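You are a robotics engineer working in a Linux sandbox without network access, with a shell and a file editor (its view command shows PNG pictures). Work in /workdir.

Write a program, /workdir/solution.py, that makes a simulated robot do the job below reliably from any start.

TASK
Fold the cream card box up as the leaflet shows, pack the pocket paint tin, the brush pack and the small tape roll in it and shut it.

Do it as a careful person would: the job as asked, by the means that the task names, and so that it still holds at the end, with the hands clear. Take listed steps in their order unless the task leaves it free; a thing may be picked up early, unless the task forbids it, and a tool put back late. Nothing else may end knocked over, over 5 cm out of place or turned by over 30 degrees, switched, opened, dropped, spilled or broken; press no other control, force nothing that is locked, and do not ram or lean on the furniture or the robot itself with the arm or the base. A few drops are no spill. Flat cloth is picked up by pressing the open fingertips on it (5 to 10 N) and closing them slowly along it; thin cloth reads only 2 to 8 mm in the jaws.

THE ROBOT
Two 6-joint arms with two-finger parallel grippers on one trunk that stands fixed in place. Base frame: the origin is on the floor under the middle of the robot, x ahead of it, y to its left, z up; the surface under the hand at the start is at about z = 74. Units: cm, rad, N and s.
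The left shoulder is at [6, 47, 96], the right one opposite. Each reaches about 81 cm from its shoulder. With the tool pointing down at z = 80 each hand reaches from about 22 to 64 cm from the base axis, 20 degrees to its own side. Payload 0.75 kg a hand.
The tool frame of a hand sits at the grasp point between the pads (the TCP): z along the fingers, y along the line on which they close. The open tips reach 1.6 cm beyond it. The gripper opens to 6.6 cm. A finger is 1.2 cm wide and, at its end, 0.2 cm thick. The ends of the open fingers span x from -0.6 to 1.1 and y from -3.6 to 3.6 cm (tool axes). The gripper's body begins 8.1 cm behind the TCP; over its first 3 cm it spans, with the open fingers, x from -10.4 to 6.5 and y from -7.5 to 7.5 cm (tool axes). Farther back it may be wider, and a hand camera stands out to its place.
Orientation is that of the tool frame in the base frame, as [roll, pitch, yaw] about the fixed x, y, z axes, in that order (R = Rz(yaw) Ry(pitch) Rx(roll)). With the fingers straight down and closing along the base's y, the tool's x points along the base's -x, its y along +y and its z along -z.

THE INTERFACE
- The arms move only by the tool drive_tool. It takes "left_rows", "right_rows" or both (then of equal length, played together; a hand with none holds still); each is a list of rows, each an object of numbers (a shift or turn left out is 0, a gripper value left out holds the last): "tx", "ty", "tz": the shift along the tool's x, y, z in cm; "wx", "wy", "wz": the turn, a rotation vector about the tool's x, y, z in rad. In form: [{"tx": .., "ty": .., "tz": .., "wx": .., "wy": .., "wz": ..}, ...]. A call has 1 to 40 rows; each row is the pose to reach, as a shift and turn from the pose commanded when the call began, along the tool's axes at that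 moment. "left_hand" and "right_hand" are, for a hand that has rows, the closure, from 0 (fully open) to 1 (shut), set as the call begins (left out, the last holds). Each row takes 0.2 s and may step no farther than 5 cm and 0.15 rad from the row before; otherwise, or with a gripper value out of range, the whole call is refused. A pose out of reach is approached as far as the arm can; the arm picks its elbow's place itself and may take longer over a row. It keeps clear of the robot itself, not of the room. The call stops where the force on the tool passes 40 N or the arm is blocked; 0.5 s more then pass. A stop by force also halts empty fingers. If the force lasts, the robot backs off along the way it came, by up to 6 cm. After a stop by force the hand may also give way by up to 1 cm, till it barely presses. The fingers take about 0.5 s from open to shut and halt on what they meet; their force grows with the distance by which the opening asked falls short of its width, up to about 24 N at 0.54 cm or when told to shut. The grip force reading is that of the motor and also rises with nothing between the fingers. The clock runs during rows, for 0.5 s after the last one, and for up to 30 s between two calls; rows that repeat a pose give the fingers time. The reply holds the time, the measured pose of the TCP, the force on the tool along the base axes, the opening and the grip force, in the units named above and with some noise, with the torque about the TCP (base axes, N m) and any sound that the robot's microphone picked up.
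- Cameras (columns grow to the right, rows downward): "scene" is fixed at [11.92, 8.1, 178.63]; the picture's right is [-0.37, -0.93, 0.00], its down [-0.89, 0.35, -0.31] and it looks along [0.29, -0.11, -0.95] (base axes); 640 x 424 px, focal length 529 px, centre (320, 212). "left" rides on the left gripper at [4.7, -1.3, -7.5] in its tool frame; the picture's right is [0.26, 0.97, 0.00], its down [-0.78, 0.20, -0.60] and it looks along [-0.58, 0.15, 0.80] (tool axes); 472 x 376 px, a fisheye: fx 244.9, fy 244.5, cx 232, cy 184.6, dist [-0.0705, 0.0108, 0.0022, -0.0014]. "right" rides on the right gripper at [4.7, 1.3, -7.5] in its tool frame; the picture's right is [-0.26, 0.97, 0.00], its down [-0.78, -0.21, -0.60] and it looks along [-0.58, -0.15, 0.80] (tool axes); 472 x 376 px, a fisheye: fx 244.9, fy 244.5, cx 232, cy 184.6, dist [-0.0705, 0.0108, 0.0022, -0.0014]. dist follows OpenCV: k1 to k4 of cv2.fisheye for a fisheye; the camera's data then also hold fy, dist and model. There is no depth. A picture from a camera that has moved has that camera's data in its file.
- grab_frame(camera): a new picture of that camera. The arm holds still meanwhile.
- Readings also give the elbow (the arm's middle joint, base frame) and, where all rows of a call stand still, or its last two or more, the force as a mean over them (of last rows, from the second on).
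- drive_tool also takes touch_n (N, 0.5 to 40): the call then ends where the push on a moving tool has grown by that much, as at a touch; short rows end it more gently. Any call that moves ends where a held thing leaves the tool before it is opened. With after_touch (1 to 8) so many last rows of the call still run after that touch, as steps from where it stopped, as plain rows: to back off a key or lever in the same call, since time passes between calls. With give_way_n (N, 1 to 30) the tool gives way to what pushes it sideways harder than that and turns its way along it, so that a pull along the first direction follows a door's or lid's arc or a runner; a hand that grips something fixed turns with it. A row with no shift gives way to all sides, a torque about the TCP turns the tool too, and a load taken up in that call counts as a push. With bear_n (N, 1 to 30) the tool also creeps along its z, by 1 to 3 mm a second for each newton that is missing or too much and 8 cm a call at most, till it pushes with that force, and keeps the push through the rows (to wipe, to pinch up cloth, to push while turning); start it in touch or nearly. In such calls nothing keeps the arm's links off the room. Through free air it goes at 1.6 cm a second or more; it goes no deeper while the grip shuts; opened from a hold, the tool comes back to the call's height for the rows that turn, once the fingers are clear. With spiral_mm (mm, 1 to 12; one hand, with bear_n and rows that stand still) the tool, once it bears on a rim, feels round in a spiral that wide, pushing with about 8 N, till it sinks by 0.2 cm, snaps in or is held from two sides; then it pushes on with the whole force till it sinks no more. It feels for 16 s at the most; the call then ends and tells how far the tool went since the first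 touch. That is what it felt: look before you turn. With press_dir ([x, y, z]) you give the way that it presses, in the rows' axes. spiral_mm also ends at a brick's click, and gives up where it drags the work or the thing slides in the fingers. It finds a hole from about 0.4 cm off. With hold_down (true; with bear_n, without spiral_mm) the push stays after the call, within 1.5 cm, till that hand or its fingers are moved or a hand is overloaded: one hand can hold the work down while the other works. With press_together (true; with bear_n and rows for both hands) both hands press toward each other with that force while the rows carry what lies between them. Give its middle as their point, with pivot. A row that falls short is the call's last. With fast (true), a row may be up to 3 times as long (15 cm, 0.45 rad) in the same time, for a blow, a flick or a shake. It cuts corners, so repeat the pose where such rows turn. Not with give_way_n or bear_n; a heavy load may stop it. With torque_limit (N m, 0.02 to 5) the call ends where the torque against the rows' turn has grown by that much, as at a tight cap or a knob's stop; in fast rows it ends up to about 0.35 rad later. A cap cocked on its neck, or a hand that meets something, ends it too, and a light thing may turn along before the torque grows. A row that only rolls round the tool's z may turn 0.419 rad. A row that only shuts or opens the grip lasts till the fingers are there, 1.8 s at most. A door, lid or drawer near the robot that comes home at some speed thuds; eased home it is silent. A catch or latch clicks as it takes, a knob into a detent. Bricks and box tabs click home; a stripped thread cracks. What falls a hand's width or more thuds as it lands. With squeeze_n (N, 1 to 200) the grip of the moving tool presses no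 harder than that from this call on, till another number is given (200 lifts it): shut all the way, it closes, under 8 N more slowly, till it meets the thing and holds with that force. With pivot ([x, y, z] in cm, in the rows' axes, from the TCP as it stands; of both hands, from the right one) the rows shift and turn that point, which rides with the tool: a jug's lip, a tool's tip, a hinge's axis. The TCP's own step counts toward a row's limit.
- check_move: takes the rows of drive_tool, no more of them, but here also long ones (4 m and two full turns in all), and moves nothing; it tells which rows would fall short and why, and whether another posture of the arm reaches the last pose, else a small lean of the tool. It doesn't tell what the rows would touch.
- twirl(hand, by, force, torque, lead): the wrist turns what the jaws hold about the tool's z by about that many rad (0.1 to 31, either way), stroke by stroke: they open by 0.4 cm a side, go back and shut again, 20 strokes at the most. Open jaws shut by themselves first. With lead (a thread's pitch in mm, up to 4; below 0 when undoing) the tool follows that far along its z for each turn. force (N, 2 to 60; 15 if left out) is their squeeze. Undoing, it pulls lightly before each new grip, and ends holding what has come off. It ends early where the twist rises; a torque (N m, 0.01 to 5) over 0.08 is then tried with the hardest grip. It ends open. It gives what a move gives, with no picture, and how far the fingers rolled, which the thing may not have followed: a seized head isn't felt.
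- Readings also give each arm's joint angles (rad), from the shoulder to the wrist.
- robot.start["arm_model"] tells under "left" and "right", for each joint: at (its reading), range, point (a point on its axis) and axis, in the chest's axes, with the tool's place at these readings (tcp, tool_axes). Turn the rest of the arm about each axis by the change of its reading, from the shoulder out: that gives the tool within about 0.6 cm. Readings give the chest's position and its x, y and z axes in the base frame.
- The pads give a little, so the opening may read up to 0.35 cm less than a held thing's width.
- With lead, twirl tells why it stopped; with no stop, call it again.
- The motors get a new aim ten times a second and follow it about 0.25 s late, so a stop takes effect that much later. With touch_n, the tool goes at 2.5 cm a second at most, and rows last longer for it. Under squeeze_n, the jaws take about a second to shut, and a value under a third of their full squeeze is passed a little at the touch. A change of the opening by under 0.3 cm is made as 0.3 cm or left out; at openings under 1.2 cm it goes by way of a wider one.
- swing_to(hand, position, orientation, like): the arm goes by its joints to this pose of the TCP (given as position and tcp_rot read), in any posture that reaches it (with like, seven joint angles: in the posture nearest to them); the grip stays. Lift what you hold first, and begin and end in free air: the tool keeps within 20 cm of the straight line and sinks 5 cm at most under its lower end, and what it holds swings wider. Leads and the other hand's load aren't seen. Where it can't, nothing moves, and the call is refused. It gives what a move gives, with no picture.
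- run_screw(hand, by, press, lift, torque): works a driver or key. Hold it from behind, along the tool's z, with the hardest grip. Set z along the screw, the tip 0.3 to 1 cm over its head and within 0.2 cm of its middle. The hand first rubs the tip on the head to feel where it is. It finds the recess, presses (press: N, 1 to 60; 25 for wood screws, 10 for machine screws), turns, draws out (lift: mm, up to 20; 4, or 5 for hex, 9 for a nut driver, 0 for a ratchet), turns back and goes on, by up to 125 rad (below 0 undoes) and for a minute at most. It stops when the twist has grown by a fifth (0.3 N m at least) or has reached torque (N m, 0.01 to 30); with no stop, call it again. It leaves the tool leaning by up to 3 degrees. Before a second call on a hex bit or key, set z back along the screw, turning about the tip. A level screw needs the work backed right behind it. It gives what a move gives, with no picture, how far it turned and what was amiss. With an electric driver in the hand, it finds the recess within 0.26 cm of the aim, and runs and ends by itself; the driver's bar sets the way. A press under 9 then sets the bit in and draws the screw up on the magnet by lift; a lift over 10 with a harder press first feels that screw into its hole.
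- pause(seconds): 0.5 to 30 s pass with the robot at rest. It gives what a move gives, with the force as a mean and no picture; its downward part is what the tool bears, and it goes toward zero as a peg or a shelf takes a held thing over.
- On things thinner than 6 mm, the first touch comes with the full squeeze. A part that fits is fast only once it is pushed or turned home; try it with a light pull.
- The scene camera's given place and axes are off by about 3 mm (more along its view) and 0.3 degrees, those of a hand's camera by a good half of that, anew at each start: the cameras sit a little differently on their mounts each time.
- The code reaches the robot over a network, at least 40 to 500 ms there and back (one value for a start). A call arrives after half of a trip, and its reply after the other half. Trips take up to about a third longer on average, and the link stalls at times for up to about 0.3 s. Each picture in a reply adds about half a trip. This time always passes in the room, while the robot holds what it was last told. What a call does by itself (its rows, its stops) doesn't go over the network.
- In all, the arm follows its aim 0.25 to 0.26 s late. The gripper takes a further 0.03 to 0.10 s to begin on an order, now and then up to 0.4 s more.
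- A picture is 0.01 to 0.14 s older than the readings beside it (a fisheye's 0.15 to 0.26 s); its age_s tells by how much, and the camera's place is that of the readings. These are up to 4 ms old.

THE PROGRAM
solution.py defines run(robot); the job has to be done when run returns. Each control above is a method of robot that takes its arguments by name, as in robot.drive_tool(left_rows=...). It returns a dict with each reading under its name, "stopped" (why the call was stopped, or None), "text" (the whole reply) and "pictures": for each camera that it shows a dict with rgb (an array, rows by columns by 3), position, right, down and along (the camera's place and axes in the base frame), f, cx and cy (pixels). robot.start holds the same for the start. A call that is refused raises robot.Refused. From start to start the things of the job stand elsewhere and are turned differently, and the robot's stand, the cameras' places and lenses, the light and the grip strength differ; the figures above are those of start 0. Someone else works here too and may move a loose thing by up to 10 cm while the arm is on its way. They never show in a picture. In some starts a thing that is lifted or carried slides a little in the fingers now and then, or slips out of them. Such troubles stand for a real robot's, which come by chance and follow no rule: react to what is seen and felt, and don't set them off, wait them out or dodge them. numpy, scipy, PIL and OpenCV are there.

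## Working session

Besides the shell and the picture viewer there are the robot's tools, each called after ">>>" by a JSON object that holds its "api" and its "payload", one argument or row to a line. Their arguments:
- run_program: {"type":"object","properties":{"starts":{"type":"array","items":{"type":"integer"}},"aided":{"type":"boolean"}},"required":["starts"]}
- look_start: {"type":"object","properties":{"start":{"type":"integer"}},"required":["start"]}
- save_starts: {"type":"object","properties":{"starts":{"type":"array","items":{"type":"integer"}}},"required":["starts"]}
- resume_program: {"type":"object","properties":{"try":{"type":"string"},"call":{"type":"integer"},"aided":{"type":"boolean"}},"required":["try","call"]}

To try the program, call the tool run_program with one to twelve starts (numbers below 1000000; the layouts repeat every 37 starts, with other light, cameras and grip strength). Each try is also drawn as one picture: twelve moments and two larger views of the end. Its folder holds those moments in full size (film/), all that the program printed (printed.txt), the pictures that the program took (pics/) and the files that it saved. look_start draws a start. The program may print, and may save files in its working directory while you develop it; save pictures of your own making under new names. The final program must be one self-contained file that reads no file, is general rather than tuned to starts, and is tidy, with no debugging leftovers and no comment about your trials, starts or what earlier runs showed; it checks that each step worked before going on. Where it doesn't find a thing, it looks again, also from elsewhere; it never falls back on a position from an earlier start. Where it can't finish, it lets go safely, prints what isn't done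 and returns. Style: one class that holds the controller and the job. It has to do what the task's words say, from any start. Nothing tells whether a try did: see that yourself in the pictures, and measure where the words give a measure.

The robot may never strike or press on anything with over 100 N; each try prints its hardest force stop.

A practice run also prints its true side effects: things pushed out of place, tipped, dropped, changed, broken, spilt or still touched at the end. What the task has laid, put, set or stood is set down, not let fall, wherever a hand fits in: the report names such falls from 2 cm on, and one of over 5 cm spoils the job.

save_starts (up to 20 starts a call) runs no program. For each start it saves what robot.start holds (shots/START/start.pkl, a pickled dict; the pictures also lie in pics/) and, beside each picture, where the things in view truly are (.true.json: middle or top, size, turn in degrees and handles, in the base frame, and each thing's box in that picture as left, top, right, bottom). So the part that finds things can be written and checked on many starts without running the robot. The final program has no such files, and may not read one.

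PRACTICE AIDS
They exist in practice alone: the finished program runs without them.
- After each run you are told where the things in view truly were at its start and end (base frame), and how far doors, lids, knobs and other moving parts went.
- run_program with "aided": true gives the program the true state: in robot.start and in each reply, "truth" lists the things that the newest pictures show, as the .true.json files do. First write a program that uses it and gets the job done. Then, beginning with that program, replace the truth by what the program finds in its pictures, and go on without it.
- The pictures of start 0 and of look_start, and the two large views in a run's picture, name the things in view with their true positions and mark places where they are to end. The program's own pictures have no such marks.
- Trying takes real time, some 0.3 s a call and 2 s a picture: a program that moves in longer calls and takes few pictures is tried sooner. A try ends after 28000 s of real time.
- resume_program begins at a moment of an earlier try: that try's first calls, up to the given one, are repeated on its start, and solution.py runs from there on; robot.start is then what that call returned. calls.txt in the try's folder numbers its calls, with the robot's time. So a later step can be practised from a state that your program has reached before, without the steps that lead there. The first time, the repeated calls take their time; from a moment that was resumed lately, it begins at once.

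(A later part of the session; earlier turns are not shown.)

```bash
cd /workdir/dev; cat p2*
```

```text
class Packer:
    def __init__(self, robot):
        self.robot = robot
        self.last = dict(robot.start)
        self.arm = {}
        for h in HANDS:
            m = robot.start['arm_model'][h]
            used = [i for i, r in enumerate(m['range']) if r[1] > r[0]]
            axes = np.array(m['axis'])[used]
            chest = np.array(robot.start['chest position'])
            self.arm[h] = dict(used=used, at=np.array(m['at'])[used], range=np.array(m['range'])[used],
                               point=np.array(m['point'])[used] + chest, axis=axes / np.linalg.norm(axes, axis=1)[:, None],
                               tcp=np.array(m['tcp']) + chest, R=Rotation.from_matrix(np.array(m['tool_axes']).T).as_matrix())
        self.x = np.zeros(FOLDS.stop)
        self.P = np.diag(np.r_[[.02, .02, .02, .04, .04, .04] * 2, [.15, .15, .25, .004, .004, .004] * 2, .3, .3, .6, [.006] * 3, np.zeros(9 + len(HINGES))] ** 2)
        self.mount = {}
        for h in HANDS:
            (p, R), (eye, axes) = self.read(h), self.given(robot.start['pictures'][h])
            self.mount[h] = R.T @ (eye - p), R.T @ axes
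        self.aim = {h: (self.read(h)[0], upright(V)) for h in HANDS}
        self.bias, self.trims = {h: np.zeros(6) for h in HANDS}, {h: 0 for h in HANDS}
        self.goal = {h: self.tip(h) for h in HANDS}
        self.way = {h: np.zeros(6) for h in HANDS}
        self.push = {h: np.zeros(3) for h in HANDS}
        self.table, self.dice, self.mishaps, self.firm, self.watcher = 74., np.random.default_rng(0), 0, False, None
        self.blocks, self.items, self.packed, self.load, self.heard, self.astray, self.norm = [], {}, [], None, '', set(), {}

    # ---- arm model
    def fk(self, h, q):
        a = self.arm[h]; R = np.eye(3); t = np.zeros(3); points = []; axes = []
        for point, axis, dq in zip(a['point'], a['axis'], q - a['at']):
            points.append(R @ point + t); axes.append(R @ axis)
            step = turn(axis, np.degrees(dq)); t = t + R @ (point - step @ point); R = R @ step
        p = R @ a['tcp'] + t
        return p, R @ a['R'], np.vstack([np.cross(axes, p - np.array(points)).T, np.array(axes).T])

    def posture(self, h, p, R):
        """Joint angles for a TCP pose in closed form, and the reach that is left (cm)."""
        a = self.arm[h]; shoulder, elbow, wrist = a['point'][[1, 2, 4]]
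        upper, fore = np.linalg.norm(elbow - shoulder), np.linalg.norm(wrist - elbow)
        def angles(w, R):
            d = w - shoulder; r = min(np.linalg.norm(d), upper + fore - .3)
            waist = np.arctan2(d[1], d[0]); out = heading(np.degrees(waist)); across = np.cross(W, out)
            rise = np.arctan2(d[2], np.hypot(d[0], d[1])) + np.arccos(np.clip((upper**2 + r * r - fore**2) / (2 * upper * r), -1, 1))
            bend = np.arccos(np.clip((r * r - upper**2 - fore**2) / (2 * upper * fore), -1, 1))
            f = out * np.cos(rise - bend) + W * np.sin(rise - bend); pitch = unit(np.cross(f, R[:, 2]))
            return (vec(waist, -rise, bend, np.arctan2(np.cross(across, pitch) @ f, across @ pitch), np.arccos(np.clip(f @ R[:, 2], -1, 1)),
                        np.arctan2(np.cross(pitch, R[:, 1]) @ R[:, 2], pitch @ R[:, 1])), np.array([W, across, across, f, pitch, R[:, 2]]))
        w = p + R @ a['R'].T @ (wrist - a['tcp'])
        home, axes = angles(wrist, a['R'])
        return a['at'] + (angles(w, R)[0] - home) * np.sign((axes * a['axis']).sum(1)), upper + fore - np.linalg.norm(w - shoulder)

    def ik(self, h, p, R):
        q, spare = self.posture(h, p, R)
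        for _ in range(2 if spare > .5 else 0):
            p1, R1, J = self.fk(h, q)
            q = q + np.linalg.solve(J.T @ J + 1e-4 * np.eye(6), J.T @ np.r_[p - p1, log_rot(R @ R1.T)])
        return q

    def read(self, h):
        return np.array(self.last[h + '_position']), Rotation.from_euler('xyz', self.last[h + '_tcp_rot']).as_matrix()

    def joints(self, h): return self.ik(h, *self.read(h)) + self.x[JOINTS[h]]

    def tip(self, h):
        p, R, _ = self.fk(h, self.joints(h))
        return p + R @ TIP, R

    def gap(self, h): return self.last[h + '_finger_gap']

    # ---- motion
    def call(self, name, **args):
        reply = getattr(self.robot, name)(**args)
        self.last.update(reply); self.heard += reply['text'].partition('heard')[2]
        return reply

    @staticmethod
    def between(a, b, n):
        w = log_rot(a[1].T @ b[1])
        return [(a[0] + (b[0] - a[0]) * i / n, a[1] @ exp_rot(w * i / n)) for i in range(1, n + 1)]

    @staticmethod
    def steps(a, b, shift, angle):
        return int(max(np.linalg.norm(b[0] - a[0]) / shift, np.linalg.norm(log_rot(a[1].T @ b[1])) / angle) - 1e-6) + 1

    def lead(self, h, q, way, force):
        """How far the joints' aim has to lie ahead of q for friction, weight and the force that the hand is to exert."""
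        J = self.fk(h, q)[2]; stretch = np.hypot(*J[:2, 0]) / 10 - 5.2
        return way * (PLAY + vec(0, .002, 0, 0, 0, 0) * stretch) + self.bias[h] - vec(0, .005, 0, 0, 0, 0) * stretch + J[:3].T @ force / 100 / STIFFNESS

    def trim(self, h):
        """Learn the joints' standing error from a slow move that ended in free air."""
        q = self.joints(h); self.trims[h] += 1
        error = self.ik(h, *self.aim[h]) + self.x[JOINTS[h]] - q - self.lead(h, q, self.way[h], np.zeros(3))
        self.note('trim', h, np.round(error * 1e3), np.round(self.bias[h] * 1e3))
        self.bias[h] += np.clip(error / min(self.trims[h], 4), -.03 / self.trims[h] - .002, .03 / self.trims[h] + .002)

    def move(self, h, poses, step=3., swing=.12, push=None, rows=1, grip=None, ease=0, **options):
        """Lead the fingertips through poses, allowing for the joints' play and for the push wanted at the end."""
        path = [self.goal[h]]
        for pose in poses:
            if pose is not poses[-1] and self.steps(path[-1], pose, .05, .003) == 1: continue
            path += self.between(path[-1], pose, max(rows, self.steps(path[-1], pose, step, swing)))
        for _ in range(ease): path.insert(-1, self.between(path[-2], path[-1], 2)[0])
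        qs = [self.ik(h, p - R @ TIP, R) for p, R in path]
        if push is None: qs[0] = self.joints(h)
        force = np.zeros(3) if push is None else push
        way, mark, aims = self.way[h].copy(), qs[0].copy(), [self.aim[h]]
        for i, q in enumerate(qs):
            ahead = qs[min(i + 1, len(qs) - 1)]
            moved = np.abs(ahead - mark) > vec(1, 1, 1.5, 3, 3, 5) * 1e-3
            way[moved] = np.sign(ahead - mark)[moved]; mark[moved] = ahead[moved]
            f = self.push[h] + (force - self.push[h]) * i / (len(qs) - 1)
            aim = self.fk(h, q - self.x[JOINTS[h]] + self.lead(h, q, way, f))[:2]
            aims += self.between(aims[-1], aim, self.steps(aims[-1], aim, 4.8, .145))
        self.way[h], self.push[h], self.goal[h] = way, force, path[-1]
        if grip is not None: options[h + '_hand'] = float(np.clip(1 - grip / 6.6, 0, 1))
        for i in range(1, len(aims), 40):
            p0, R0 = self.aim[h]
            table = [dict(zip(('tx', 'ty', 'tz', 'wx', 'wy', 'wz'), map(float, np.r_[R0.T @ (p - p0), log_rot(R0.T @ R)]))) for p, R in aims[i:i + 40]]
            self.aim[h] = aims[i:i + 40][-1]
            reply = self.call('drive_tool', **{h + '_rows': table}, **options); stopped = reply['stopped']
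            if 'out of reach' in reply['text']: self.astray.add(h)
            if stopped:
                self.astray.update(HANDS)
                other = HANDS[h == 'left']; kept = self.goal[other], self.push[other]
                for k in HANDS: self.aim[k], self.goal[k], self.way[k], self.push[k] = self.read(k), self.tip(k), np.zeros(6), np.zeros(3)
                if self.load or 'held thing' not in stopped: raise InterruptedError(stopped)
                self.move(other, [kept[0]], push=kept[1])
                return self.move(h, path[min(np.argmin([self.steps(self.goal[h], pose, .01, .001) for pose in path]) + 1, len(path) - 1):], step, swing, push, **options)
            if 'out of reach' in reply['text'] and np.linalg.norm(self.read(h)[0] - self.aim[h][0]) > 5:
                self.aim[h], self.goal[h] = self.read(h), self.tip(h)
                raise InterruptedError('the arm falls short')

    def go(self, h, p, R=None, **options):
        return self.move(h, [(p, self.goal[h][1] if R is None else R)], **options)

    def shift(self, h, d, **options): return self.go(h, self.goal[h][0] + d, **options)

    def grip(self, h, gap, rows=4, **options):
        push = self.push[h] if self.push[h].any() else None
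        return self.shift(h, 0, grip=gap, rows=rows, push=push, **options)

    def travel(self, h, p, R, height=9., **options):
        """Back out along the fingers to a height over the table, swing across clear of the other hand, and go in along the fingers."""
        watcher, self.watcher = self.watcher, None
        if watcher not in (h, None): self.park(watcher)
        p0, R0 = self.goal[h]
        routes = []
        for extra, aside, early in itertools.product((0, 6, 12), (0, 9, 18), (1, .4, 2.5)):
            a, b = (self.reachable(h, self.lifted(x, r, height + extra), r) for x, r in ((p0, R0), (p, R)))
            routes.append((extra + aside * .8 + 2 * (early != 1), lambda a=a, b=b, aside=aside, early=early: self.route(h, a, R0, b, R, aside, early), None))
        other = self.hand_balls(HANDS[h == 'left'])
        score, poses, _ = self.ranked(h, routes, max(self.gap(h), options.get('grip', 0)), enough=1., avoid=other, panels=self.standing())[0]
        if score > 12: self.note('travel', h, round(score))
        self.move(h, poses + [(p, R)], step=4., swing=.14, ease=3, **options)
        if np.linalg.norm(self.tip(h)[0] - p) > 1.2: self.shift(h, 0, rows=2)

    def route(self, h, a, Ra, b, Rb, aside, early):
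        qa, qb = self.ik(h, a - Ra @ TIP, Ra), self.ik(h, b - Rb @ TIP, Rb)
        n = int(max((np.linalg.norm(b - a) + 2 * aside) / 4, np.abs(qb - qa).max() / .2)) + 1
        poses = [(a, Ra)]
        for t in np.arange(1, n) / n:
            R = self.fk(h, qa + (qb - qa) * t**early)[1]
            poses.append((self.reachable(h, a + (b - a) * t + self.toward(h, b) * aside * np.sin(np.pi * t), R), R))
        return poses + [(b, Rb)]

    def park(self, h):
        """Out of the other hand's way, on the hand's own side."""
        s = 1 if h == 'left' else -1
        p = vec(30, np.clip(self.O[1] + 4 + s * 29, -40, 46), self.table + 17)
        if h == self.watcher: self.watcher = None
        if h in self.astray: self.gauge(h)
        if np.linalg.norm(p - self.goal[h][0]) > 3: self.travel(h, p, upright(heading(90 - s * 58)))
        if self.gap(h) < 6: self.grip(h, 6.6, rows=2, squeeze_n=200)

    def gauge(self, h):
        """A stop shifts the commanded pose; the same approach to the same pose as before the first stop tells by how much."""
        s = 1 if h == 'left' else -1
        p, R = vec(30, 4 + s * 30, self.table + 20), upright(heading(90 - s * 58))
        start, turned, _ = self.fk(h, self.ik(h, p - R @ TIP, R) - .07)
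        self.travel(h, start + turned @ TIP, turned)
        self.go(h, p, R, rows=5, ease=2); self.wait(.5)
        (p, R), (aim, axes) = self.read(h), self.aim[h]
        change = np.r_[p - aim, log_rot(R @ axes.T)]; change -= self.norm.setdefault(h, change.copy())
        self.note('gauge', h, change * [1, 1, 1, 57, 57, 57])
        self.aim[h] = aim + change[:3], exp_rot(change[3:]) @ axes
        self.astray.discard(h)

    def reachable(self, h, p, R):
        short = 2.3 - self.posture(h, p - R @ TIP, R)[1]
        return p + max(short, 0) * unit((self.arm[h]['point'][1] - p + 21 * R[:, 2]) * vec(1, 1, 0))

    # ---- room
    def elbow(self, h, wrist):
        shoulder, elbow, end = self.arm[h]['point'][[1, 2, 4]]
        upper, fore, r = np.linalg.norm([elbow - shoulder, end - elbow, wrist - shoulder], axis=1)
        d = (wrist - shoulder) / r; along = min((upper**2 + r * r - fore**2) / (2 * r), upper)
        return shoulder + d * along + unit(W - d * d[2]) * np.sqrt(max(upper**2 - along**2, 0))

    def balls(self, h, p, R, gap):
        """Balls (x, y, z, radius) that fill the fingers, the hand's body and the forearm."""
        b = np.vstack([FINGER + [0, gap / 2, 0, 0], (FINGER + [0, gap / 2, 0, 0]) * [1, -1, 1, 1], BODY])
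        wrist = p - 21.6 * R[:, 2]; forearm = wrist + np.outer((.16, .33, .5, .7), self.elbow(h, wrist) - wrist)
        return np.column_stack([np.vstack([p + (b[:, :3] - TIP) @ R.T, forearm]), np.r_[b[:, 3], [6.3] * 4]])

    def arm_balls(self, h):
        p, R = self.goal[h]; wrist = p - 21.6 * R[:, 2]; elbow = self.elbow(h, wrist)
        return np.column_stack([np.vstack([np.linspace(wrist, elbow, 9), np.linspace(elbow, self.arm[h]['point'][1], 7)]), np.full(16, 5.)])

    def hand_balls(self, h): return self.balls(h, *self.goal[h], self.gap(h))

    def lifted(self, p, R, height=9.): return p + R[:, 2] * max(self.table + height - p[2], 0) / min(R[2, 2], -.6)

    def swept(self, h, poses, gap):
        """The room that a hand takes in poses, and over the first and the last of them."""
        ends = [(self.lifted(p, R), R, *rest) for p, R, *rest in (poses[0], poses[-1])]
        return np.vstack([self.balls(h, *(*pose, gap)[:3]) for pose in poses + ends])

    def margin(self, h, poses, gap, avoid=None, panels=(), items=()):
        """The least room (cm) that the poses leave: to the end of reach, joint stops, furniture, panels and the balls avoid."""
        least = 9.
        low, high = self.arm[h]['range'].T
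        before = None
        for p, R, *_ in poses:
            q, spare = self.posture(h, p - R @ TIP, R)
            least = min(least, spare - 1.2, 10 * (min((q - low).min(), (high - q).min(), q[4] - .25) - .05))
            if before is not None and np.abs(q - before).max() > 2.5: return -9.
            before = q
        if least < -3: return least
        b = np.stack([self.balls(h, *(*pose, gap)[:3]) for pose in poses])
        least = min(least, (b[:, 10:, 2] - b[:, 10:, 3]).min() - self.table, (b[:, [4, 9], 2] - 2.3).min() - self.table + 1)
        b = b.reshape(-1, 4)
        for centre, axes, half in self.blocks + [self.panel_block(n) for n in panels] + [self.item_block(n) for n in items]:
            d = np.abs((b[:, :3] - centre) @ axes) - half
            least = min(least, (np.linalg.norm(np.maximum(d, 0), axis=1) + np.minimum(d.max(1), 0) - b[:, 3]).min() + (.5 if half[2] < .2 else 0))
        if avoid is not None:
            least = min(least, (np.linalg.norm(b[:, None, :3] - avoid[:, :3], axis=2) - b[:, None, 3] - avoid[:, 3]).min())
        return least

    def ranked(self, h, options, gap, keep=1, enough=1.5, **room):
        """options are (cost, poses, tag); gives the best as (cost with a penalty for lack of room, poses, tag)."""
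        best = []
        for cost, poses, tag in sorted(options, key=lambda o: o[0]):
            if len(best) == keep and cost > best[-1][0]: break
            if callable(poses): poses = poses()
            m = self.margin(h, poses, gap, **room)
            best = sorted(best + [(cost + 15 * max(0, enough - m) + 60 * max(0, -m), poses, tag)], key=lambda o: o[0])[:keep]
        return best

    def toward(self, h, p): return unit((self.arm[h]['point'][1] - p) * vec(1, 1, 0))

    def attitudes(self, h, p, leans=(0, 12, 24, 34, 44)):
        """(cost, R) of the ways a shut hand may stand over a point."""
        home = self.toward(h, p)
        for deg in leans:
            for side in (0, 30, -30, 60, -60, 90, -90) if deg else (0,):
                for roll in (0, 45, -45, 90, -90, 135, -135):
                    yield deg * .6 + abs(side) * .06 + abs(roll) * .05, lean(turn(W, side) @ home, deg) @ upright(turn(W, roll - 90) @ home)

    def standing(self, *but): return [n for n in PANELS if n not in but and self.panel_block(n)[0][2] > self.table + .6]

    def team(self, work, gap, spots):
        """work: {hand: options}; spots(tag): (cost, u, v) where the other hand may hold the card down. Gives both hands' parts."""
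        best, panels = None, self.standing()
        options = sorted([(*o, h) for h in work for o in self.ranked(h, work[h], gap, keep=6)], key=lambda o: o[0])
        def whim(): return self.dice.random() * 7 * self.mishaps
        if options[0][0] > 36: self.relocate(work, gap, options[0][0])
        for cost, poses, tag, h in options:
            if best and cost + 10 > best[0]: break
            other = HANDS[h == 'left']
            holds = [(c + extra + whim(), [(self.at(u, v, .3), R)], (u, v)) for extra, u, v in spots(tag) if self.at(u, v)[0] > self.near + 2
                     for c, R in self.attitudes(other, self.at(u, v))]
            c, hold, spot = self.ranked(other, holds, 0, avoid=self.swept(h, poses, gap), panels=panels)[0]
            c += whim()
            if not best or cost + c < best[0]: best = cost + c, h, tag, other, hold[0], cost, spot
        self.note('team', best[1], round(best[5]), round(best[0] - best[5]), best[6], 'lean', np.round(self.B.T @ -best[4][1][:, 2], 2))
        return best[1:5]

    def press(self, h, p, force):
        """Lower the shut fingers from just above p until they push on it."""
        R = self.goal[h][1]; p = p + W * (.5 * abs(R[2, 0]) + .2 * abs(R[2, 1]))
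        self.go(h, p + W * 2, grip=0, squeeze_n=200, rows=3)
        self.go(h, p + W * .8, step=.6)
        self.go(h, p, step=.3, push=-3 * W)
        self.shift(h, 0, push=-force * W, rows=3)
        if self.tip(h)[0][2] > p[2] + 1: raise InterruptedError('the hand has met something else')

    def hover(self, h, p, R):
        """Come near a point of the box, see that it still lies there, and shut the fingers."""
        self.travel(h, p - R[:, 2] * 7.5, R, grip=4)
        self.look(h)
        self.grip(h, 0, rows=1, squeeze_n=200)

    def hold(self, h, p, R, force=20):
        spot = self.B.T @ (p - self.O)
        self.hover(h, p, R)
        self.press(h, self.at(*spot), force)

    def settle(self, h, d, **options):
        """A slow move through free air that ends at rest."""
        self.shift(h, d, step=.4, ease=2, **options); self.trim(h)

    def let_go(self, h):
        self.shift(h, 1. * W, step=.3)

    def note(self, *a): pass
```

```bash
cd /workdir/dev; cat p3.py
```

```text
    # ---- box model
    @property
    def O(self): return vec(*self.x[PLACE][:2], self.table)

    @property
    def B(self): return turn(W, np.degrees(self.x[PLACE][2]))

    @property
    def angle(self): return dict(zip(HINGES, np.degrees(self.x[FOLDS])))

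    def at(self, u, v, w=0.): return self.O + self.B @ vec(u, v, w)

    def doubt(self, where, spread):
        """Forget how part of the estimate hangs together with the rest."""
        index = np.arange(len(self.x))[where]
        self.P[index, :] = 0; self.P[:, index] = 0; self.P[index, index] = np.square(spread)

    def placed(self, name, angles=None):
        """Rotation and shift that carry a panel from the flat blank to its place in the box frame."""
        parent, hinge, out, _ = PANELS[name]
        if parent is None: return np.eye(3), np.zeros(3)
        angles = angles or self.angle
        R, t = self.placed(parent, angles); own = turn(np.cross(out, W), angles[name]); pivot = vec(*hinge, .15)
        return R @ own, t + R @ (pivot - own @ pivot)

    def panel_block(self, name):
        R, t = self.placed(name); outline = np.array(PANELS[name][3]); lo, hi = outline.min(0), outline.max(0)
        return self.at(*(R @ vec(*(lo + hi) / 2, .15) + t)), self.B @ R, vec(*(hi - lo) / 2, .15)

    def frames(self, angles=None):
        """Every panel's rotation and shift from the flat blank to the base frame."""
        angles, O, B = angles or self.angle, self.O, self.B
        own = [self.placed(n, angles) for n in PANELS]
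        return np.array([B @ R for R, _ in own]), np.array([O + B @ t for _, t in own])

    # ---- seeing
    @staticmethod
    def given(picture):
        u, _, v = np.linalg.svd(np.column_stack([picture['right'], picture['down'], picture['along']]))
        return np.array(picture['position'], float), u @ v

    def view(self, name, picture=None):
        picture = picture or self.call('grab_frame', camera=name)['pictures'][name]
        rgb = np.float32(picture['rgb']) + 4
        view = dict(picture, name=name, pose=self.given(picture), shade=cv2.GaussianBlur(np.log(rgb.mean(2)), (0, 0), .7),
                    warmth=cv2.GaussianBlur(np.log(rgb[..., 0] / rgb[..., 2]), (0, 0), 1.), red=cv2.GaussianBlur(np.log(rgb[..., 0] / rgb[..., 1]), (0, 0), 1.))
        view['brown'] = cv2.GaussianBlur(2 * np.log(rgb[..., 0] / rgb[..., 2]) - np.log(rgb.mean(2)), (0, 0), .7)
        view['gloom'] = np.float32((view['shade'] < np.percentile(view['shade'], 96) - 1.2) & (view['warmth'] < np.median(view['warmth']) + .15))
        view['robot'] = np.vstack([self.hand_balls(h)[:10] * [1, 1, 1, 1.15] if h == name else np.vstack([self.hand_balls(h), self.arm_balls(h)]) for h in HANDS])
        if name in HANDS:
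            R = view['pose'][1] @ self.mount[name][1].T
            view['q'] = self.ik(name, view['pose'][0] - R @ self.mount[name][0], R)
        return view

    def eye(self, view):
        """Where the camera truly stood, by the present estimate."""
        name, (p, R) = view['name'], view['pose']
        if name in HANDS:
            (p0, R0, _), (p1, R1, _) = self.fk(name, view['q']), self.fk(name, view['q'] + self.x[JOINTS[name]] + self.x[SLACK])
            p, R = p1 + R1 @ R0.T @ (p - p0), R1 @ R0.T @ R
        seat = self.x[SEAT[name]]
        return p + R @ seat[:3], R @ exp_rot(seat[3:])

    @staticmethod
    def project(view, eye, points):
        d = (points - eye[0]) @ eye[1]
        if view.get('model') == 'fisheye':
            r = np.hypot(d[..., 0], d[..., 1]) + 1e-9; a = np.minimum(np.arctan2(r, d[..., 2]), 1.5)
            scale = a * np.polyval([*view['dist'][::-1], 1], a * a) / r
        else:
            scale = 1 / np.maximum(d[..., 2], 1e-3)
        return d[..., :2] * scale[..., None] * [view['f'], view.get('fy', view['f'])] + [view['cx'], view['cy']]

    @staticmethod
    def sample(image, pixels): return map_coordinates(image, [pixels[..., 1], pixels[..., 0]], order=1, mode='nearest')

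    @staticmethod
    def first_hit(frames, origin, points):
        """How far along the rays to points (1 is at the point) the card is first met."""
        o, d = (origin - frames[1])[:, None] @ frames[0], (points - origin) @ frames[0]
        s = (.15 - o[..., 2]) / (d[..., 2] + 1e-9)
        hit = o + d * s[..., None]; hit[..., 2] = 1
        return np.where((s > 0) & (HULLS @ hit.transpose(0, 2, 1) < 0).all(1), s, np.inf).min(0)

    def in_sight(self, view, X):
        """Which of the points X lie within the picture and not behind the robot."""
        eye = self.eye(view); ray = X - eye[0]; depth = np.linalg.norm(ray, axis=1); half = np.array(view['shade'].shape[::-1]) / 2
        centre = view['robot'][:, :3] - eye[0]; along = ray @ centre.T / depth[:, None]; s = np.clip(along, 0, depth[:, None])
        return ((np.abs(self.project(view, eye, X) - half) < half - 6).all(1) & (ray @ eye[1][:, 2] > .55 * depth)
                & (s * s - 2 * s * along + (centre**2).sum(1) > view['robot'][:, 3]**2).all(1))

    def outline(self, view, panels=slice(None), angles=None):
        """The edges of panels that the view should show: panel, point in the blank, pixel, normal in the picture, and the width in pixels of
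        the brown cut face (0 for an edge that shows as the card's border against the table)."""
        eye, frames = self.eye(view), self.frames(angles)
        panel, point, tangent, normal, cut = (e[np.isin(EDGES[0], np.arange(len(PANELS))[panels])] for e in EDGES)
        R = frames[0][panel]; X, tangent, normal = (np.einsum('nij,nj->ni', R, a) for a in (point, tangent, normal))
        X += frames[1][panel]; ray = X - eye[0]; depth = np.linalg.norm(ray, axis=1)
        across = np.cross(ray, tangent); across /= np.linalg.norm(across, axis=1)[:, None]
        across *= np.where((normal * across).sum(1) < 0, -1, 1)[:, None]
        rise = (R[:, :, 2] * across).sum(1); border = X + R[:, :, 2] * .15 * np.sign(rise)[:, None]
        probes = border + across * (.25 + depth[:, None] * .008), border + across * .06, border - across * .2, X + normal * .1
        beside, near, within, on = self.first_hit(frames, eye[0], np.vstack(probes)).reshape(4, -1)
        clear = np.isinf(beside) & np.isinf(near)
        width = .3 * np.abs(rise) * view['f'] / depth * (cut & ((normal * ray).sum(1) < 0) & (beside > 1 + .8 / depth))
        lined = width > np.where(clear, 1.4, .7)
        X, point = np.where(lined[:, None], X, border), point + np.outer(.15 * np.sign(rise) * ~lined, W)
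        pixel, along, beyond = self.project(view, eye, np.stack([X, X + .05 * tangent, X + .05 * across]))
        along -= pixel; length = np.linalg.norm(along, axis=1)
        n = along[:, ::-1] * [1, -1] / (length[:, None] + 1e-9); n *= np.sign(((beyond - pixel) * n).sum(1))[:, None]
        seen = np.where(lined, on > 1 - .6 / depth, clear & (within > 1 - 1 / depth)) & self.in_sight(view, X) & (length > .02 * view['f'] / depth)
        seen &= np.maximum(*(self.sample(view['gloom'], pixel + d * n) for d in (-4, 4))) < .5
        return panel[seen], point[seen], pixel[seen], n[seen], (width * lined)[seen]

    def contrast(self, view, pixel, n, width, reach):
        """How plainly an edge shows (1 and more: plainly) at half-pixel steps along the normals."""
        at = pixel[:, None] + np.arange(-reach - 3, reach + 3.1, .5)[None, :, None] * n[:, None]
        strength, lined = np.zeros((len(at), at.shape[1] - 12)), width > 0
        shade, warmth = (self.sample(view[k], at[~lined]) for k in ('shade', 'warmth'))
        step, tint = shade[:, 4:-8] - shade[:, 8:-4], warmth[:, 4:-8] - warmth[:, 8:-4]
        lighter, warmer = shade[:, :-12] - shade[:, 12:], warmth[:, :-12] - warmth[:, 12:]
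        strength[~lined] = np.hypot(step, 2 * tint) * ((warmer > .08) | (warmer > -.03) & (lighter > .2)) * (lighter < 1.05) / .12
        at, n, width = at[lined, 6:-6], n[lined, None], width[lined, None, None]
        def brown(d): return sum(self.sample(view['brown'], at + d * n + t * n[..., ::-1] * [1, -1]) for t in (-1.5, 0, 1.5)) / 3
        middle = (brown(width * .22) + brown(width * -.22)) / 2
        a, b = (middle - brown(s * (width / 2 + 2.2)) for s in (1, -1))
        strength[lined] = (np.minimum(a, b) + .15 * np.abs(a - b) * (np.minimum(a, b) > 0)) / (.05 + .045 * np.minimum(width[..., 0], 3))
        return strength

    def merit(self, view, panels=slice(None), angles=None):
        """The number of edge points that the picture bears out, less the number that it denies."""
        _, _, pixel, n, width = self.outline(view, panels, angles)
        return (np.clip((self.contrast(view, pixel, n, width, 1.5) * (1 - .4 * np.linspace(-1, 1, 7)**2)).max(1, initial=0), 0, 2) - 1).sum()

    def slopes(self, view, panel, point, n):
        """Where points of the card lie along the normals n in the picture, and how that changes with the estimate."""
        eye, (Rs, ts), name = self.eye(view), self.frames(), view['name']
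        X = np.einsum('nij,nj->ni', Rs[panel], point) + ts[panel]
        at = (self.project(view, eye, X) * n).sum(1)
        g = np.column_stack([(self.project(view, eye, X + d * 1e-3) * n).sum(1) - at for d in np.eye(3)]) * 1e3
        def spin(centre): return np.cross(X - centre, g)
        J = np.zeros((len(X), len(self.x)))
        J[:, SEAT[name]] = -np.hstack([g @ eye[1], spin(eye[0]) @ eye[1]])
        if name in HANDS:
            tcp, _, arm = self.fk(name, view['q'] + self.x[JOINTS[name]])
            J[:, JOINTS[name]] = J[:, SLACK] = -np.hstack([g, spin(tcp)]) @ arm
        J[:, PLACE] = np.column_stack([g[:, :2], spin(self.O)[:, 2]])
        for i, (_, hinge, out, _) in enumerate(list(PANELS.values())[1:]):
            J[:, FOLDS.start + i] = spin(Rs[i + 1] @ vec(*hinge, .15) + ts[i + 1]) @ (Rs[i + 1] @ np.cross(out, W)) * CARRIES[panel, i]
        return at, J, np.linalg.norm(g, axis=1)

    def correct(self, prior, J, error, weight):
        """One step of the estimate toward what was measured; gives the covariance after it."""
        H = J.T @ (J * weight[:, None])
        after = np.linalg.solve(np.eye(len(prior)) + self.P @ H, self.P)
        self.x = prior + after @ (J.T @ (weight * error) + H @ (self.x - prior))
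        return (after + after.T) / 2

    def align(self, view, prior, reaches, panels):
        """Draw the model's edges onto the picture's; gives the covariance, and for the points that should be seen their panels and whether they agree."""
        for reach in reaches:
            panel, point, pixel, n, width = self.outline(view, panels)
            if len(pixel) < 8: return self.P, panel, panel < 0
            strength = self.contrast(view, pixel, n, width, reach)
            best = np.clip((strength * (1 - .5 * np.linspace(-1, 1, strength.shape[1])**2)).argmax(1), 1, strength.shape[1] - 2)
            a, b, c = (strength[np.arange(len(best)), best + k] for k in (-1, 0, 1))
            found = (b > 1) & (b >= a) & (b >= c)
            target = (pixel * n).sum(1) - reach + (best + np.clip((a - c) / (2 * a - 4 * b + 2 * c - 1e-6), -.5, .5)) / 2
            for _ in range(2):
                at, J, scale = self.slopes(view, panel, point, n)
                after = self.correct(prior, J, target - at, found / np.hypot(.7, .06 * scale)**2 / (1 + ((target - at) / (.3 * reach))**2)**2)
        return after, panel, found & (np.abs(target - at) < np.maximum(1.3, .11 * scale))

    def observe(self, view, tries=1, panels=slice(None), least=20):
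        """Update the estimate from a picture; false, and no change, if the picture does not bear the model out."""
        self.doubt(SLACK, vec(1.5, 2, 2.5, 4, 5, 4) * 1e-3)
        prior, results = self.x.copy(), []
        panel, point, _, n, _ = self.outline(view, panels)
        if len(panel) < 8: return False
        J = self.slopes(view, panel, point, n)[1]
        spread = np.sqrt(np.percentile(((J @ self.P) * J).sum(1), 80))
        reaches = [r for r in (26, 18, 12, 8, 5) if r < 3.5 * spread + 2] + [3, 3]
        sizes, modes = np.linalg.eigh(self.P @ J.T @ J @ self.P)
        kicks = [self.P @ J.T @ J @ m for m in modes.T[::-1][:3]]
        kicks = [k * 1.2 * spread / np.sqrt(np.mean((J @ k)**2) + 1e-12) * s for k in kicks for s in (1, -1)]
        for kick in ([0] + kicks)[:tries]:
            self.x = prior + kick
            after, panel, agree = self.align(view, prior, reaches, panels)
            results.append(((agree - .3).sum(), self.x, after, panel, agree))
            if (agree - .85).sum() > 0 and agree.sum() > 40: break
        _, x, after, panel, agree = max(results, key=lambda r: r[0])
        good = agree.sum() > max(.55 * len(agree), least)
        self.note('see', view['name'], agree.sum(), len(agree), len(results), 'spread %.1f' % spread, '' if good else 'REJECTED')
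        self.x, self.P = (x, after) if good else (prior, self.P)
        view['slack'], view['agreed'] = self.x[SLACK].copy(), np.bincount(panel, agree, len(PANELS))
        self.x[SLACK] = 0
        return good

    def trials(self, name):
        """The angles at which a panel, and those that bend with it, may have been left."""
        def rolled(front, roll):
            rim = np.interp(roll, (0, 50, 90, 118, 180), (0, 4, 14, 38, 88))
            return dict(front=front, rim=rim, inner=roll - rim)
        if name == 'inner': return [rolled(self.angle['front'], roll) for roll in range(0, 130, 3)]
        if name == 'front':
            return ([rolled(0, roll) for roll in range(0, 80, 4)] + [rolled(front, roll) for front in (15, 28, 36, 42, 46, 49, 52, 55, 59) for roll in range(20, 130, 5)]
                    + [rolled(front, 180) for front in (86, 88, 90)])
        if name == 'back':
            return ([dict(back=back, lid=0) for back in range(0, 60, 3)] + [dict(back=back, lid=lid) for back in range(20, 66, 3) for lid in range(8, 70, 4)]
                    + [dict(back=back, lid=total - back, flap=90) for back in (85, 88) for total in (168, 172, 176, 180)])
        return [{name: a} for a in np.arange(-50 * name.endswith(' ear'), 121, 2.5)]

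    def bend(self, **angles):
        for name, a in angles.items(): self.x[FOLDS.start + HINGES.index(name)] = np.radians(a)

    def read_hinge(self, view, name):
        """Set a hinge to the angle that the picture bears out best."""
        own = np.array([n == name or name in lineage(n) and not n.endswith(' ear') for n in PANELS])
        self.x[SLACK], angle, peaks = view['slack'], self.angle, []
        for trial in sorted(self.trials(name), key=lambda t: -self.merit(view, own, angle | t)):
            if len(peaks) < 3 and all(max(abs(trial[n] - p.get(n, 90)) for n in trial) > 6 for p in peaks): peaks.append(trial)
        self.bend(**max(peaks, key=lambda t: self.merit(view, angles=angle | t)))
        self.x[SLACK] = 0

    def take_in(self, view, names, spread, lost=False):
        """Read from a picture where the box lies and how far the named panels are bent; false, and no change, if it does not show that."""
        before, ears = self.x.copy(), [n for n in HINGES if n.endswith(' ear') and PANELS[n][0] in names and self.angle[n] < 20]
        known = np.array([not set(names) & set(lineage(n)) for n in PANELS])
        self.doubt(PLACE, spread); self.doubt(FOLDS, .015 * (np.abs(self.x[FOLDS]) > .1))
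        if self.search(view, np.degrees(self.x[PLACE][2]) + np.arange(-36, 37, 3), known) if lost else self.observe(view, 7, known, 12):
            for name in [*names, *ears]: self.read_hinge(view, name)
            self.doubt(PLACE, (.12, .12, .008))
            self.doubt(FOLDS, [.04 if set(names) & set(lineage(n)) else .025 * (abs(a) > 5) for n, a in self.angle.items()])
            if self.observe(view, 1, least=15) and all(view['agreed'][[name in lineage(n) for n in PANELS]].sum() > 4 for name in names): return True
        self.x = before
        return False

    def plan(self, view, image, height, grid):
        """The picture as a map of the level plane at a height over the table."""
        pixels = np.float32(self.project(view, self.eye(view), np.dstack([*grid, np.full_like(grid[0], self.table + height)])))
        return cv2.remap(image, pixels, None, cv2.INTER_LINEAR, borderMode=cv2.BORDER_REPLICATE)

    def search(self, view, yaws, panels=slice(None)):
        """Find the box anywhere on the table by its outline."""
        cell, half = .4, 90
        grid = np.meshgrid(np.arange(-20, 110, cell), np.arange(-70, 90, cell))
        shade, warmth = (self.plan(view, view[k], .2, grid) for k in ('shade', 'warmth'))
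        floor = np.percentile(shade[100:280, 110:220], 90) - 1.
        gx, gy = (cv2.Sobel(np.maximum(shade, floor) + 2 * warmth, cv2.CV_32F, *d) / 8 for d in ((1, 0), (0, 1)))
        size = np.hypot(gx, gy) + .06; gx, gy = (cv2.GaussianBlur(g / size, (0, 0), 1.) for g in (gx, gy))
        eye, best = self.eye(view)[0], (-np.inf,)
        for yaw in yaws:
            self.x[PLACE][2] = np.radians(yaw); shape = np.zeros((2 * half + 1,) * 2, np.uint8)
            for R, t, panel in zip(*self.frames(), PANELS.values()):
                X = np.column_stack([panel[3], np.full(len(panel[3]), .15)]) @ R.T + t
                X = eye + (X - eye) * ((self.table + .2 - eye[2]) / (X[:, 2:] - eye[2]))
                cv2.fillPoly(shape, [np.int32(((X - self.O)[:, :2] / cell + half) * 16)], 255, cv2.LINE_AA, 4)
            score = sum(cv2.filter2D(g, -1, cv2.Sobel(np.float32(shape), cv2.CV_32F, *d)) for g, d in ((gx, (1, 0)), (gy, (0, 1))))
            i = np.unravel_index(score.argmax(), score.shape)
            if score[i] > best[0]: best = score[i], grid[0][i], grid[1][i], np.radians(yaw)
        self.x[PLACE] = best[1:]; self.doubt(PLACE, (.6, .6, .03))
        return self.observe(view, 7, panels)

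    def finger_corner(self, view, pixel):
        x, y = np.round(pixel).astype(int) - 16
        patch = cv2.resize(np.float32(view['rgb'][y:y + 32, x:x + 32]).mean(2), None, fx=4, fy=4, interpolation=cv2.INTER_CUBIC)
        dark, light = np.percentile(patch[-12:], 15), np.percentile(patch[:12], 10)
        labels = cv2.connectedComponents(np.uint8(patch < dark + min(light - dark, 90) / 2))[1]
        rows, columns = np.nonzero(labels == np.bincount(labels[-1], minlength=2)[1:].argmax() + 1)
        if light < dark + 30 or not len(rows) or rows.min() < 4: return vec(np.nan, np.nan)
        return (vec(columns[rows <= rows.min() + 1].mean(), rows.min()) + .5) / 4 - .5 + [x, y]

    def seat_camera(self, h, views):
        """Tell how the camera sits on the hand from where it shows the open fingers' corners."""
        p, R = self.mount[h]
        def pixels(seat): return self.project(views[0], (p + R @ seat[:3], R @ exp_rot(seat[3:])), CORNERS)
        seen = np.array([np.ravel([self.finger_corner(v, c) for c in pixels(np.zeros(6))]) for v in views])
        if (np.isfinite(seen).sum(0) < 2).any(): return
        seat, J = self.x[SEAT[h]], np.zeros((4, len(self.x)))
        J[:, SEAT[h]] = np.column_stack([(pixels(seat + d) - pixels(seat)).ravel() * 1e4 for d in np.eye(6) * 1e-4])
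        self.P = self.correct(self.x.copy(), J, np.nanmedian(seen, 0) - pixels(seat).ravel(), np.full(4, 1.5))

    def calibrate(self, h):
        """Look at the flat blank from several postures, which tells how far the arm's joints are off their readings."""
        views, agreed = [self.view(h, self.robot.start['pictures'][h])], 0
        for u, v, w, roll, tilt, way in ((0, 0, 15, 0, 0, 0), (-7, 8, 10, -80, 20, 80), (-7, -9, 9, 0, 25, 0), (7, -6, 9, 90, 25, -50), (7, 9, 8, 0, 30, 40),
                                         (0, 6, 7, -80, 5, 0), (-6, 0, 8, 100, 20, -90), (0, 16, 12, 45, 10, 0), (-5, -5, 13, -45, 20, 40), (3, 0, 12, 0, 25, 0)):
            p = self.at(u, v, w); home = self.toward(h, p)
            wanted = lean(turn(W, way) @ home, tilt) @ upright(turn(W, roll - 90) @ home)
            options = [(np.degrees(np.linalg.norm(log_rot(wanted.T @ R))) + d * 3, [(p + home * d, R), (p + home * d - 1.2 * W, R)], None)
                       for _, R in self.attitudes(h, p) for d in (0, 5, 10, 15)]
            self.travel(h, *self.ranked(h, options, 6.6, avoid=self.hand_balls(HANDS[h == 'left']))[0][1][0], grip=6.6)
            self.settle(h, -1.2 * W); self.wait(.5)
            views.append(self.view(h)); agreed += self.observe(views[-1], 7)
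            if agreed == 7: break
        self.seat_camera(h, views)
        self.goal[h] = self.tip(h)
        self.gauge(h); self.park(h)
        return agreed >= 4

    def table_map(self, view, xs, ys):
        """The colours (shade, warmth, redness) on a grid over the table, and where the view shows neither robot nor box."""
        X = np.dstack([*np.meshgrid(xs, ys, indexing='ij'), np.full((len(xs), len(ys)), self.table)]).reshape(-1, 3)
        pixel = self.project(view, self.eye(view), X)
        free = self.in_sight(view, X) & np.isinf(self.first_hit(self.frames(), self.eye(view)[0], X))
        return np.column_stack([self.sample(view[k], pixel) for k in ('shade', 'warmth', 'red')]).reshape(len(xs), -1, 3), free.reshape(len(xs), -1)

    def bare(self, view):
        """The bare table's colour in a view."""
        colour, free = self.table_map(view, np.arange(self.near + 1, self.far - 1), np.arange(self.right + 1, self.right + 55))
        return np.median(colour[free], 0) if free.sum() > 20 else np.full(3, np.nan)

    def measure_table(self, views):
        """Find the table's near and right edges and the foot of the leaflet."""
        xs, ys = np.arange(6, 90, .4), np.arange(-60, 50, .4)
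        votes = 0
        for view in views:
            colour, free = self.table_map(view, xs, ys); shade, warmth, _ = np.moveaxis(colour - self.bare(view), 2, 0)
            votes = votes + free * np.isfinite(shade) * np.where((np.abs(warmth) < .11) & (shade > -.65) & (shade < .27), 1., -1.)
        def rise(profile, places, low, high):
            step = np.convolve(profile, np.r_[np.linspace(.5, 1, 9), 0, -np.linspace(1, .5, 9)], 'same')
            return places[np.where((places > low) & (places < high), step, -np.inf).argmax()]
        def rows(low, high): return votes[:, (ys > low) & (ys < high)].sum(1)
        def columns(low, high): return votes[(xs > low) & (xs < high)].sum(0)
        self.near = rise(rows(self.O[1] - 28, self.O[1] + 5), xs, 14, self.O[0] - 5)
        self.right = rise(columns(self.near + 2, self.near + 32), ys, -52, self.O[1] - 18)
        self.far = rise(-rows(self.right + 20, self.right + 50), xs, self.near + 28, self.near + 55)
        end = rise(-columns(self.far + 1, self.far + 6), ys, self.right + 3, self.right + 30)
        tilt = lean(U, 15)
        self.blocks = [(vec(self.far, end + 25, self.table) + tilt @ vec(4, 0, 16), tilt, vec(4, 25, 18)), (vec(0, 0, self.table), np.eye(3), vec(17.7, 70, 11.3))]
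        self.note('table', np.round([self.near, self.right, self.far, end], 1))

    def item_block(self, name):
        x, y, yaw = self.items[name]
        return vec(x, y, self.table + SIZES[name][2] / 2), turn(W, yaw), SIZES[name] / 2

    def spot(self, view, name):
        """A thing's pose (x, y, turn), found by its colour and fitted to its silhouette; None if the view doesn't show it well."""
        size, cell, eye = SIZES[name], .12, self.eye(view)[0]
        xs, ys = np.arange(self.near - 4, self.far + 20, cell), np.arange(self.right - 4, self.right + 66, cell)
        warmth, red = (self.plan(view, view[k], size[2], np.meshgrid(xs, ys)) - b for k, b in zip(('warmth', 'red'), self.bare(view)[1:]))
        mask = {'paint tin': warmth < -.24, 'brush pack': (red > .42) & (warmth < 1.75 * red), 'tape roll': (warmth - red > .34) & (red < .45 * (warmth - red))}[name]
        mask = cv2.morphologyEx(cv2.morphologyEx(np.uint8(mask), cv2.MORPH_OPEN, np.ones((2, 2))), cv2.MORPH_CLOSE, np.ones((9, 9)))
        ways = np.array([heading(a)[:2] for a in range(0, 360, 10)]).T
        best = .2, None
        for contour in cv2.findContours(mask, cv2.RETR_EXTERNAL, cv2.CHAIN_APPROX_NONE)[0]:
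            hull = cv2.convexHull(contour)
            if not .5 < cv2.contourArea(hull) * cell**2 / (size[0] * size[1]) < 2.2: continue
            points = hull[:, 0] * cell + [xs[0], ys[0]]; reach = (points @ ways).max(0)
            rim = np.column_stack([points[(points @ ways).argmax(0)] + .3 * ways.T, np.full(36, self.table + size[2])])
            shown = self.in_sight(view, rim) & (self.first_hit(self.frames(), eye, rim) > 1)
            if shown.sum() < 27: continue
            shrink = (eye[2] - self.table - size[2]) / (eye[2] - self.table)
            def misfit(a):
                top = footprint(name, a)
                return ((np.vstack([top, eye[:2] + (top - eye[:2]) * shrink]) @ ways).max(0) + a[3] - reach)[shown]
            fit = min((least_squares(misfit, [*points.mean(0), yaw, 0], x_scale=[1, 1, 20, 1]) for yaw in (0, 60, 120)), key=lambda f: f.cost)
            error = np.hypot(fit.fun.std(), fit.x[3] * .4)
            self.note('fit', name, view['name'], np.round(fit.x, 2), round(fit.fun.std(), 2), shown.sum()) if error > .2 else 0
            if error < best[0] and fit.x[0] > self.near - 2 and fit.x[1] > self.right - 2: best = error, fit.x[:3] * [1, 1, name != 'tape roll']
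        return best[1]
```

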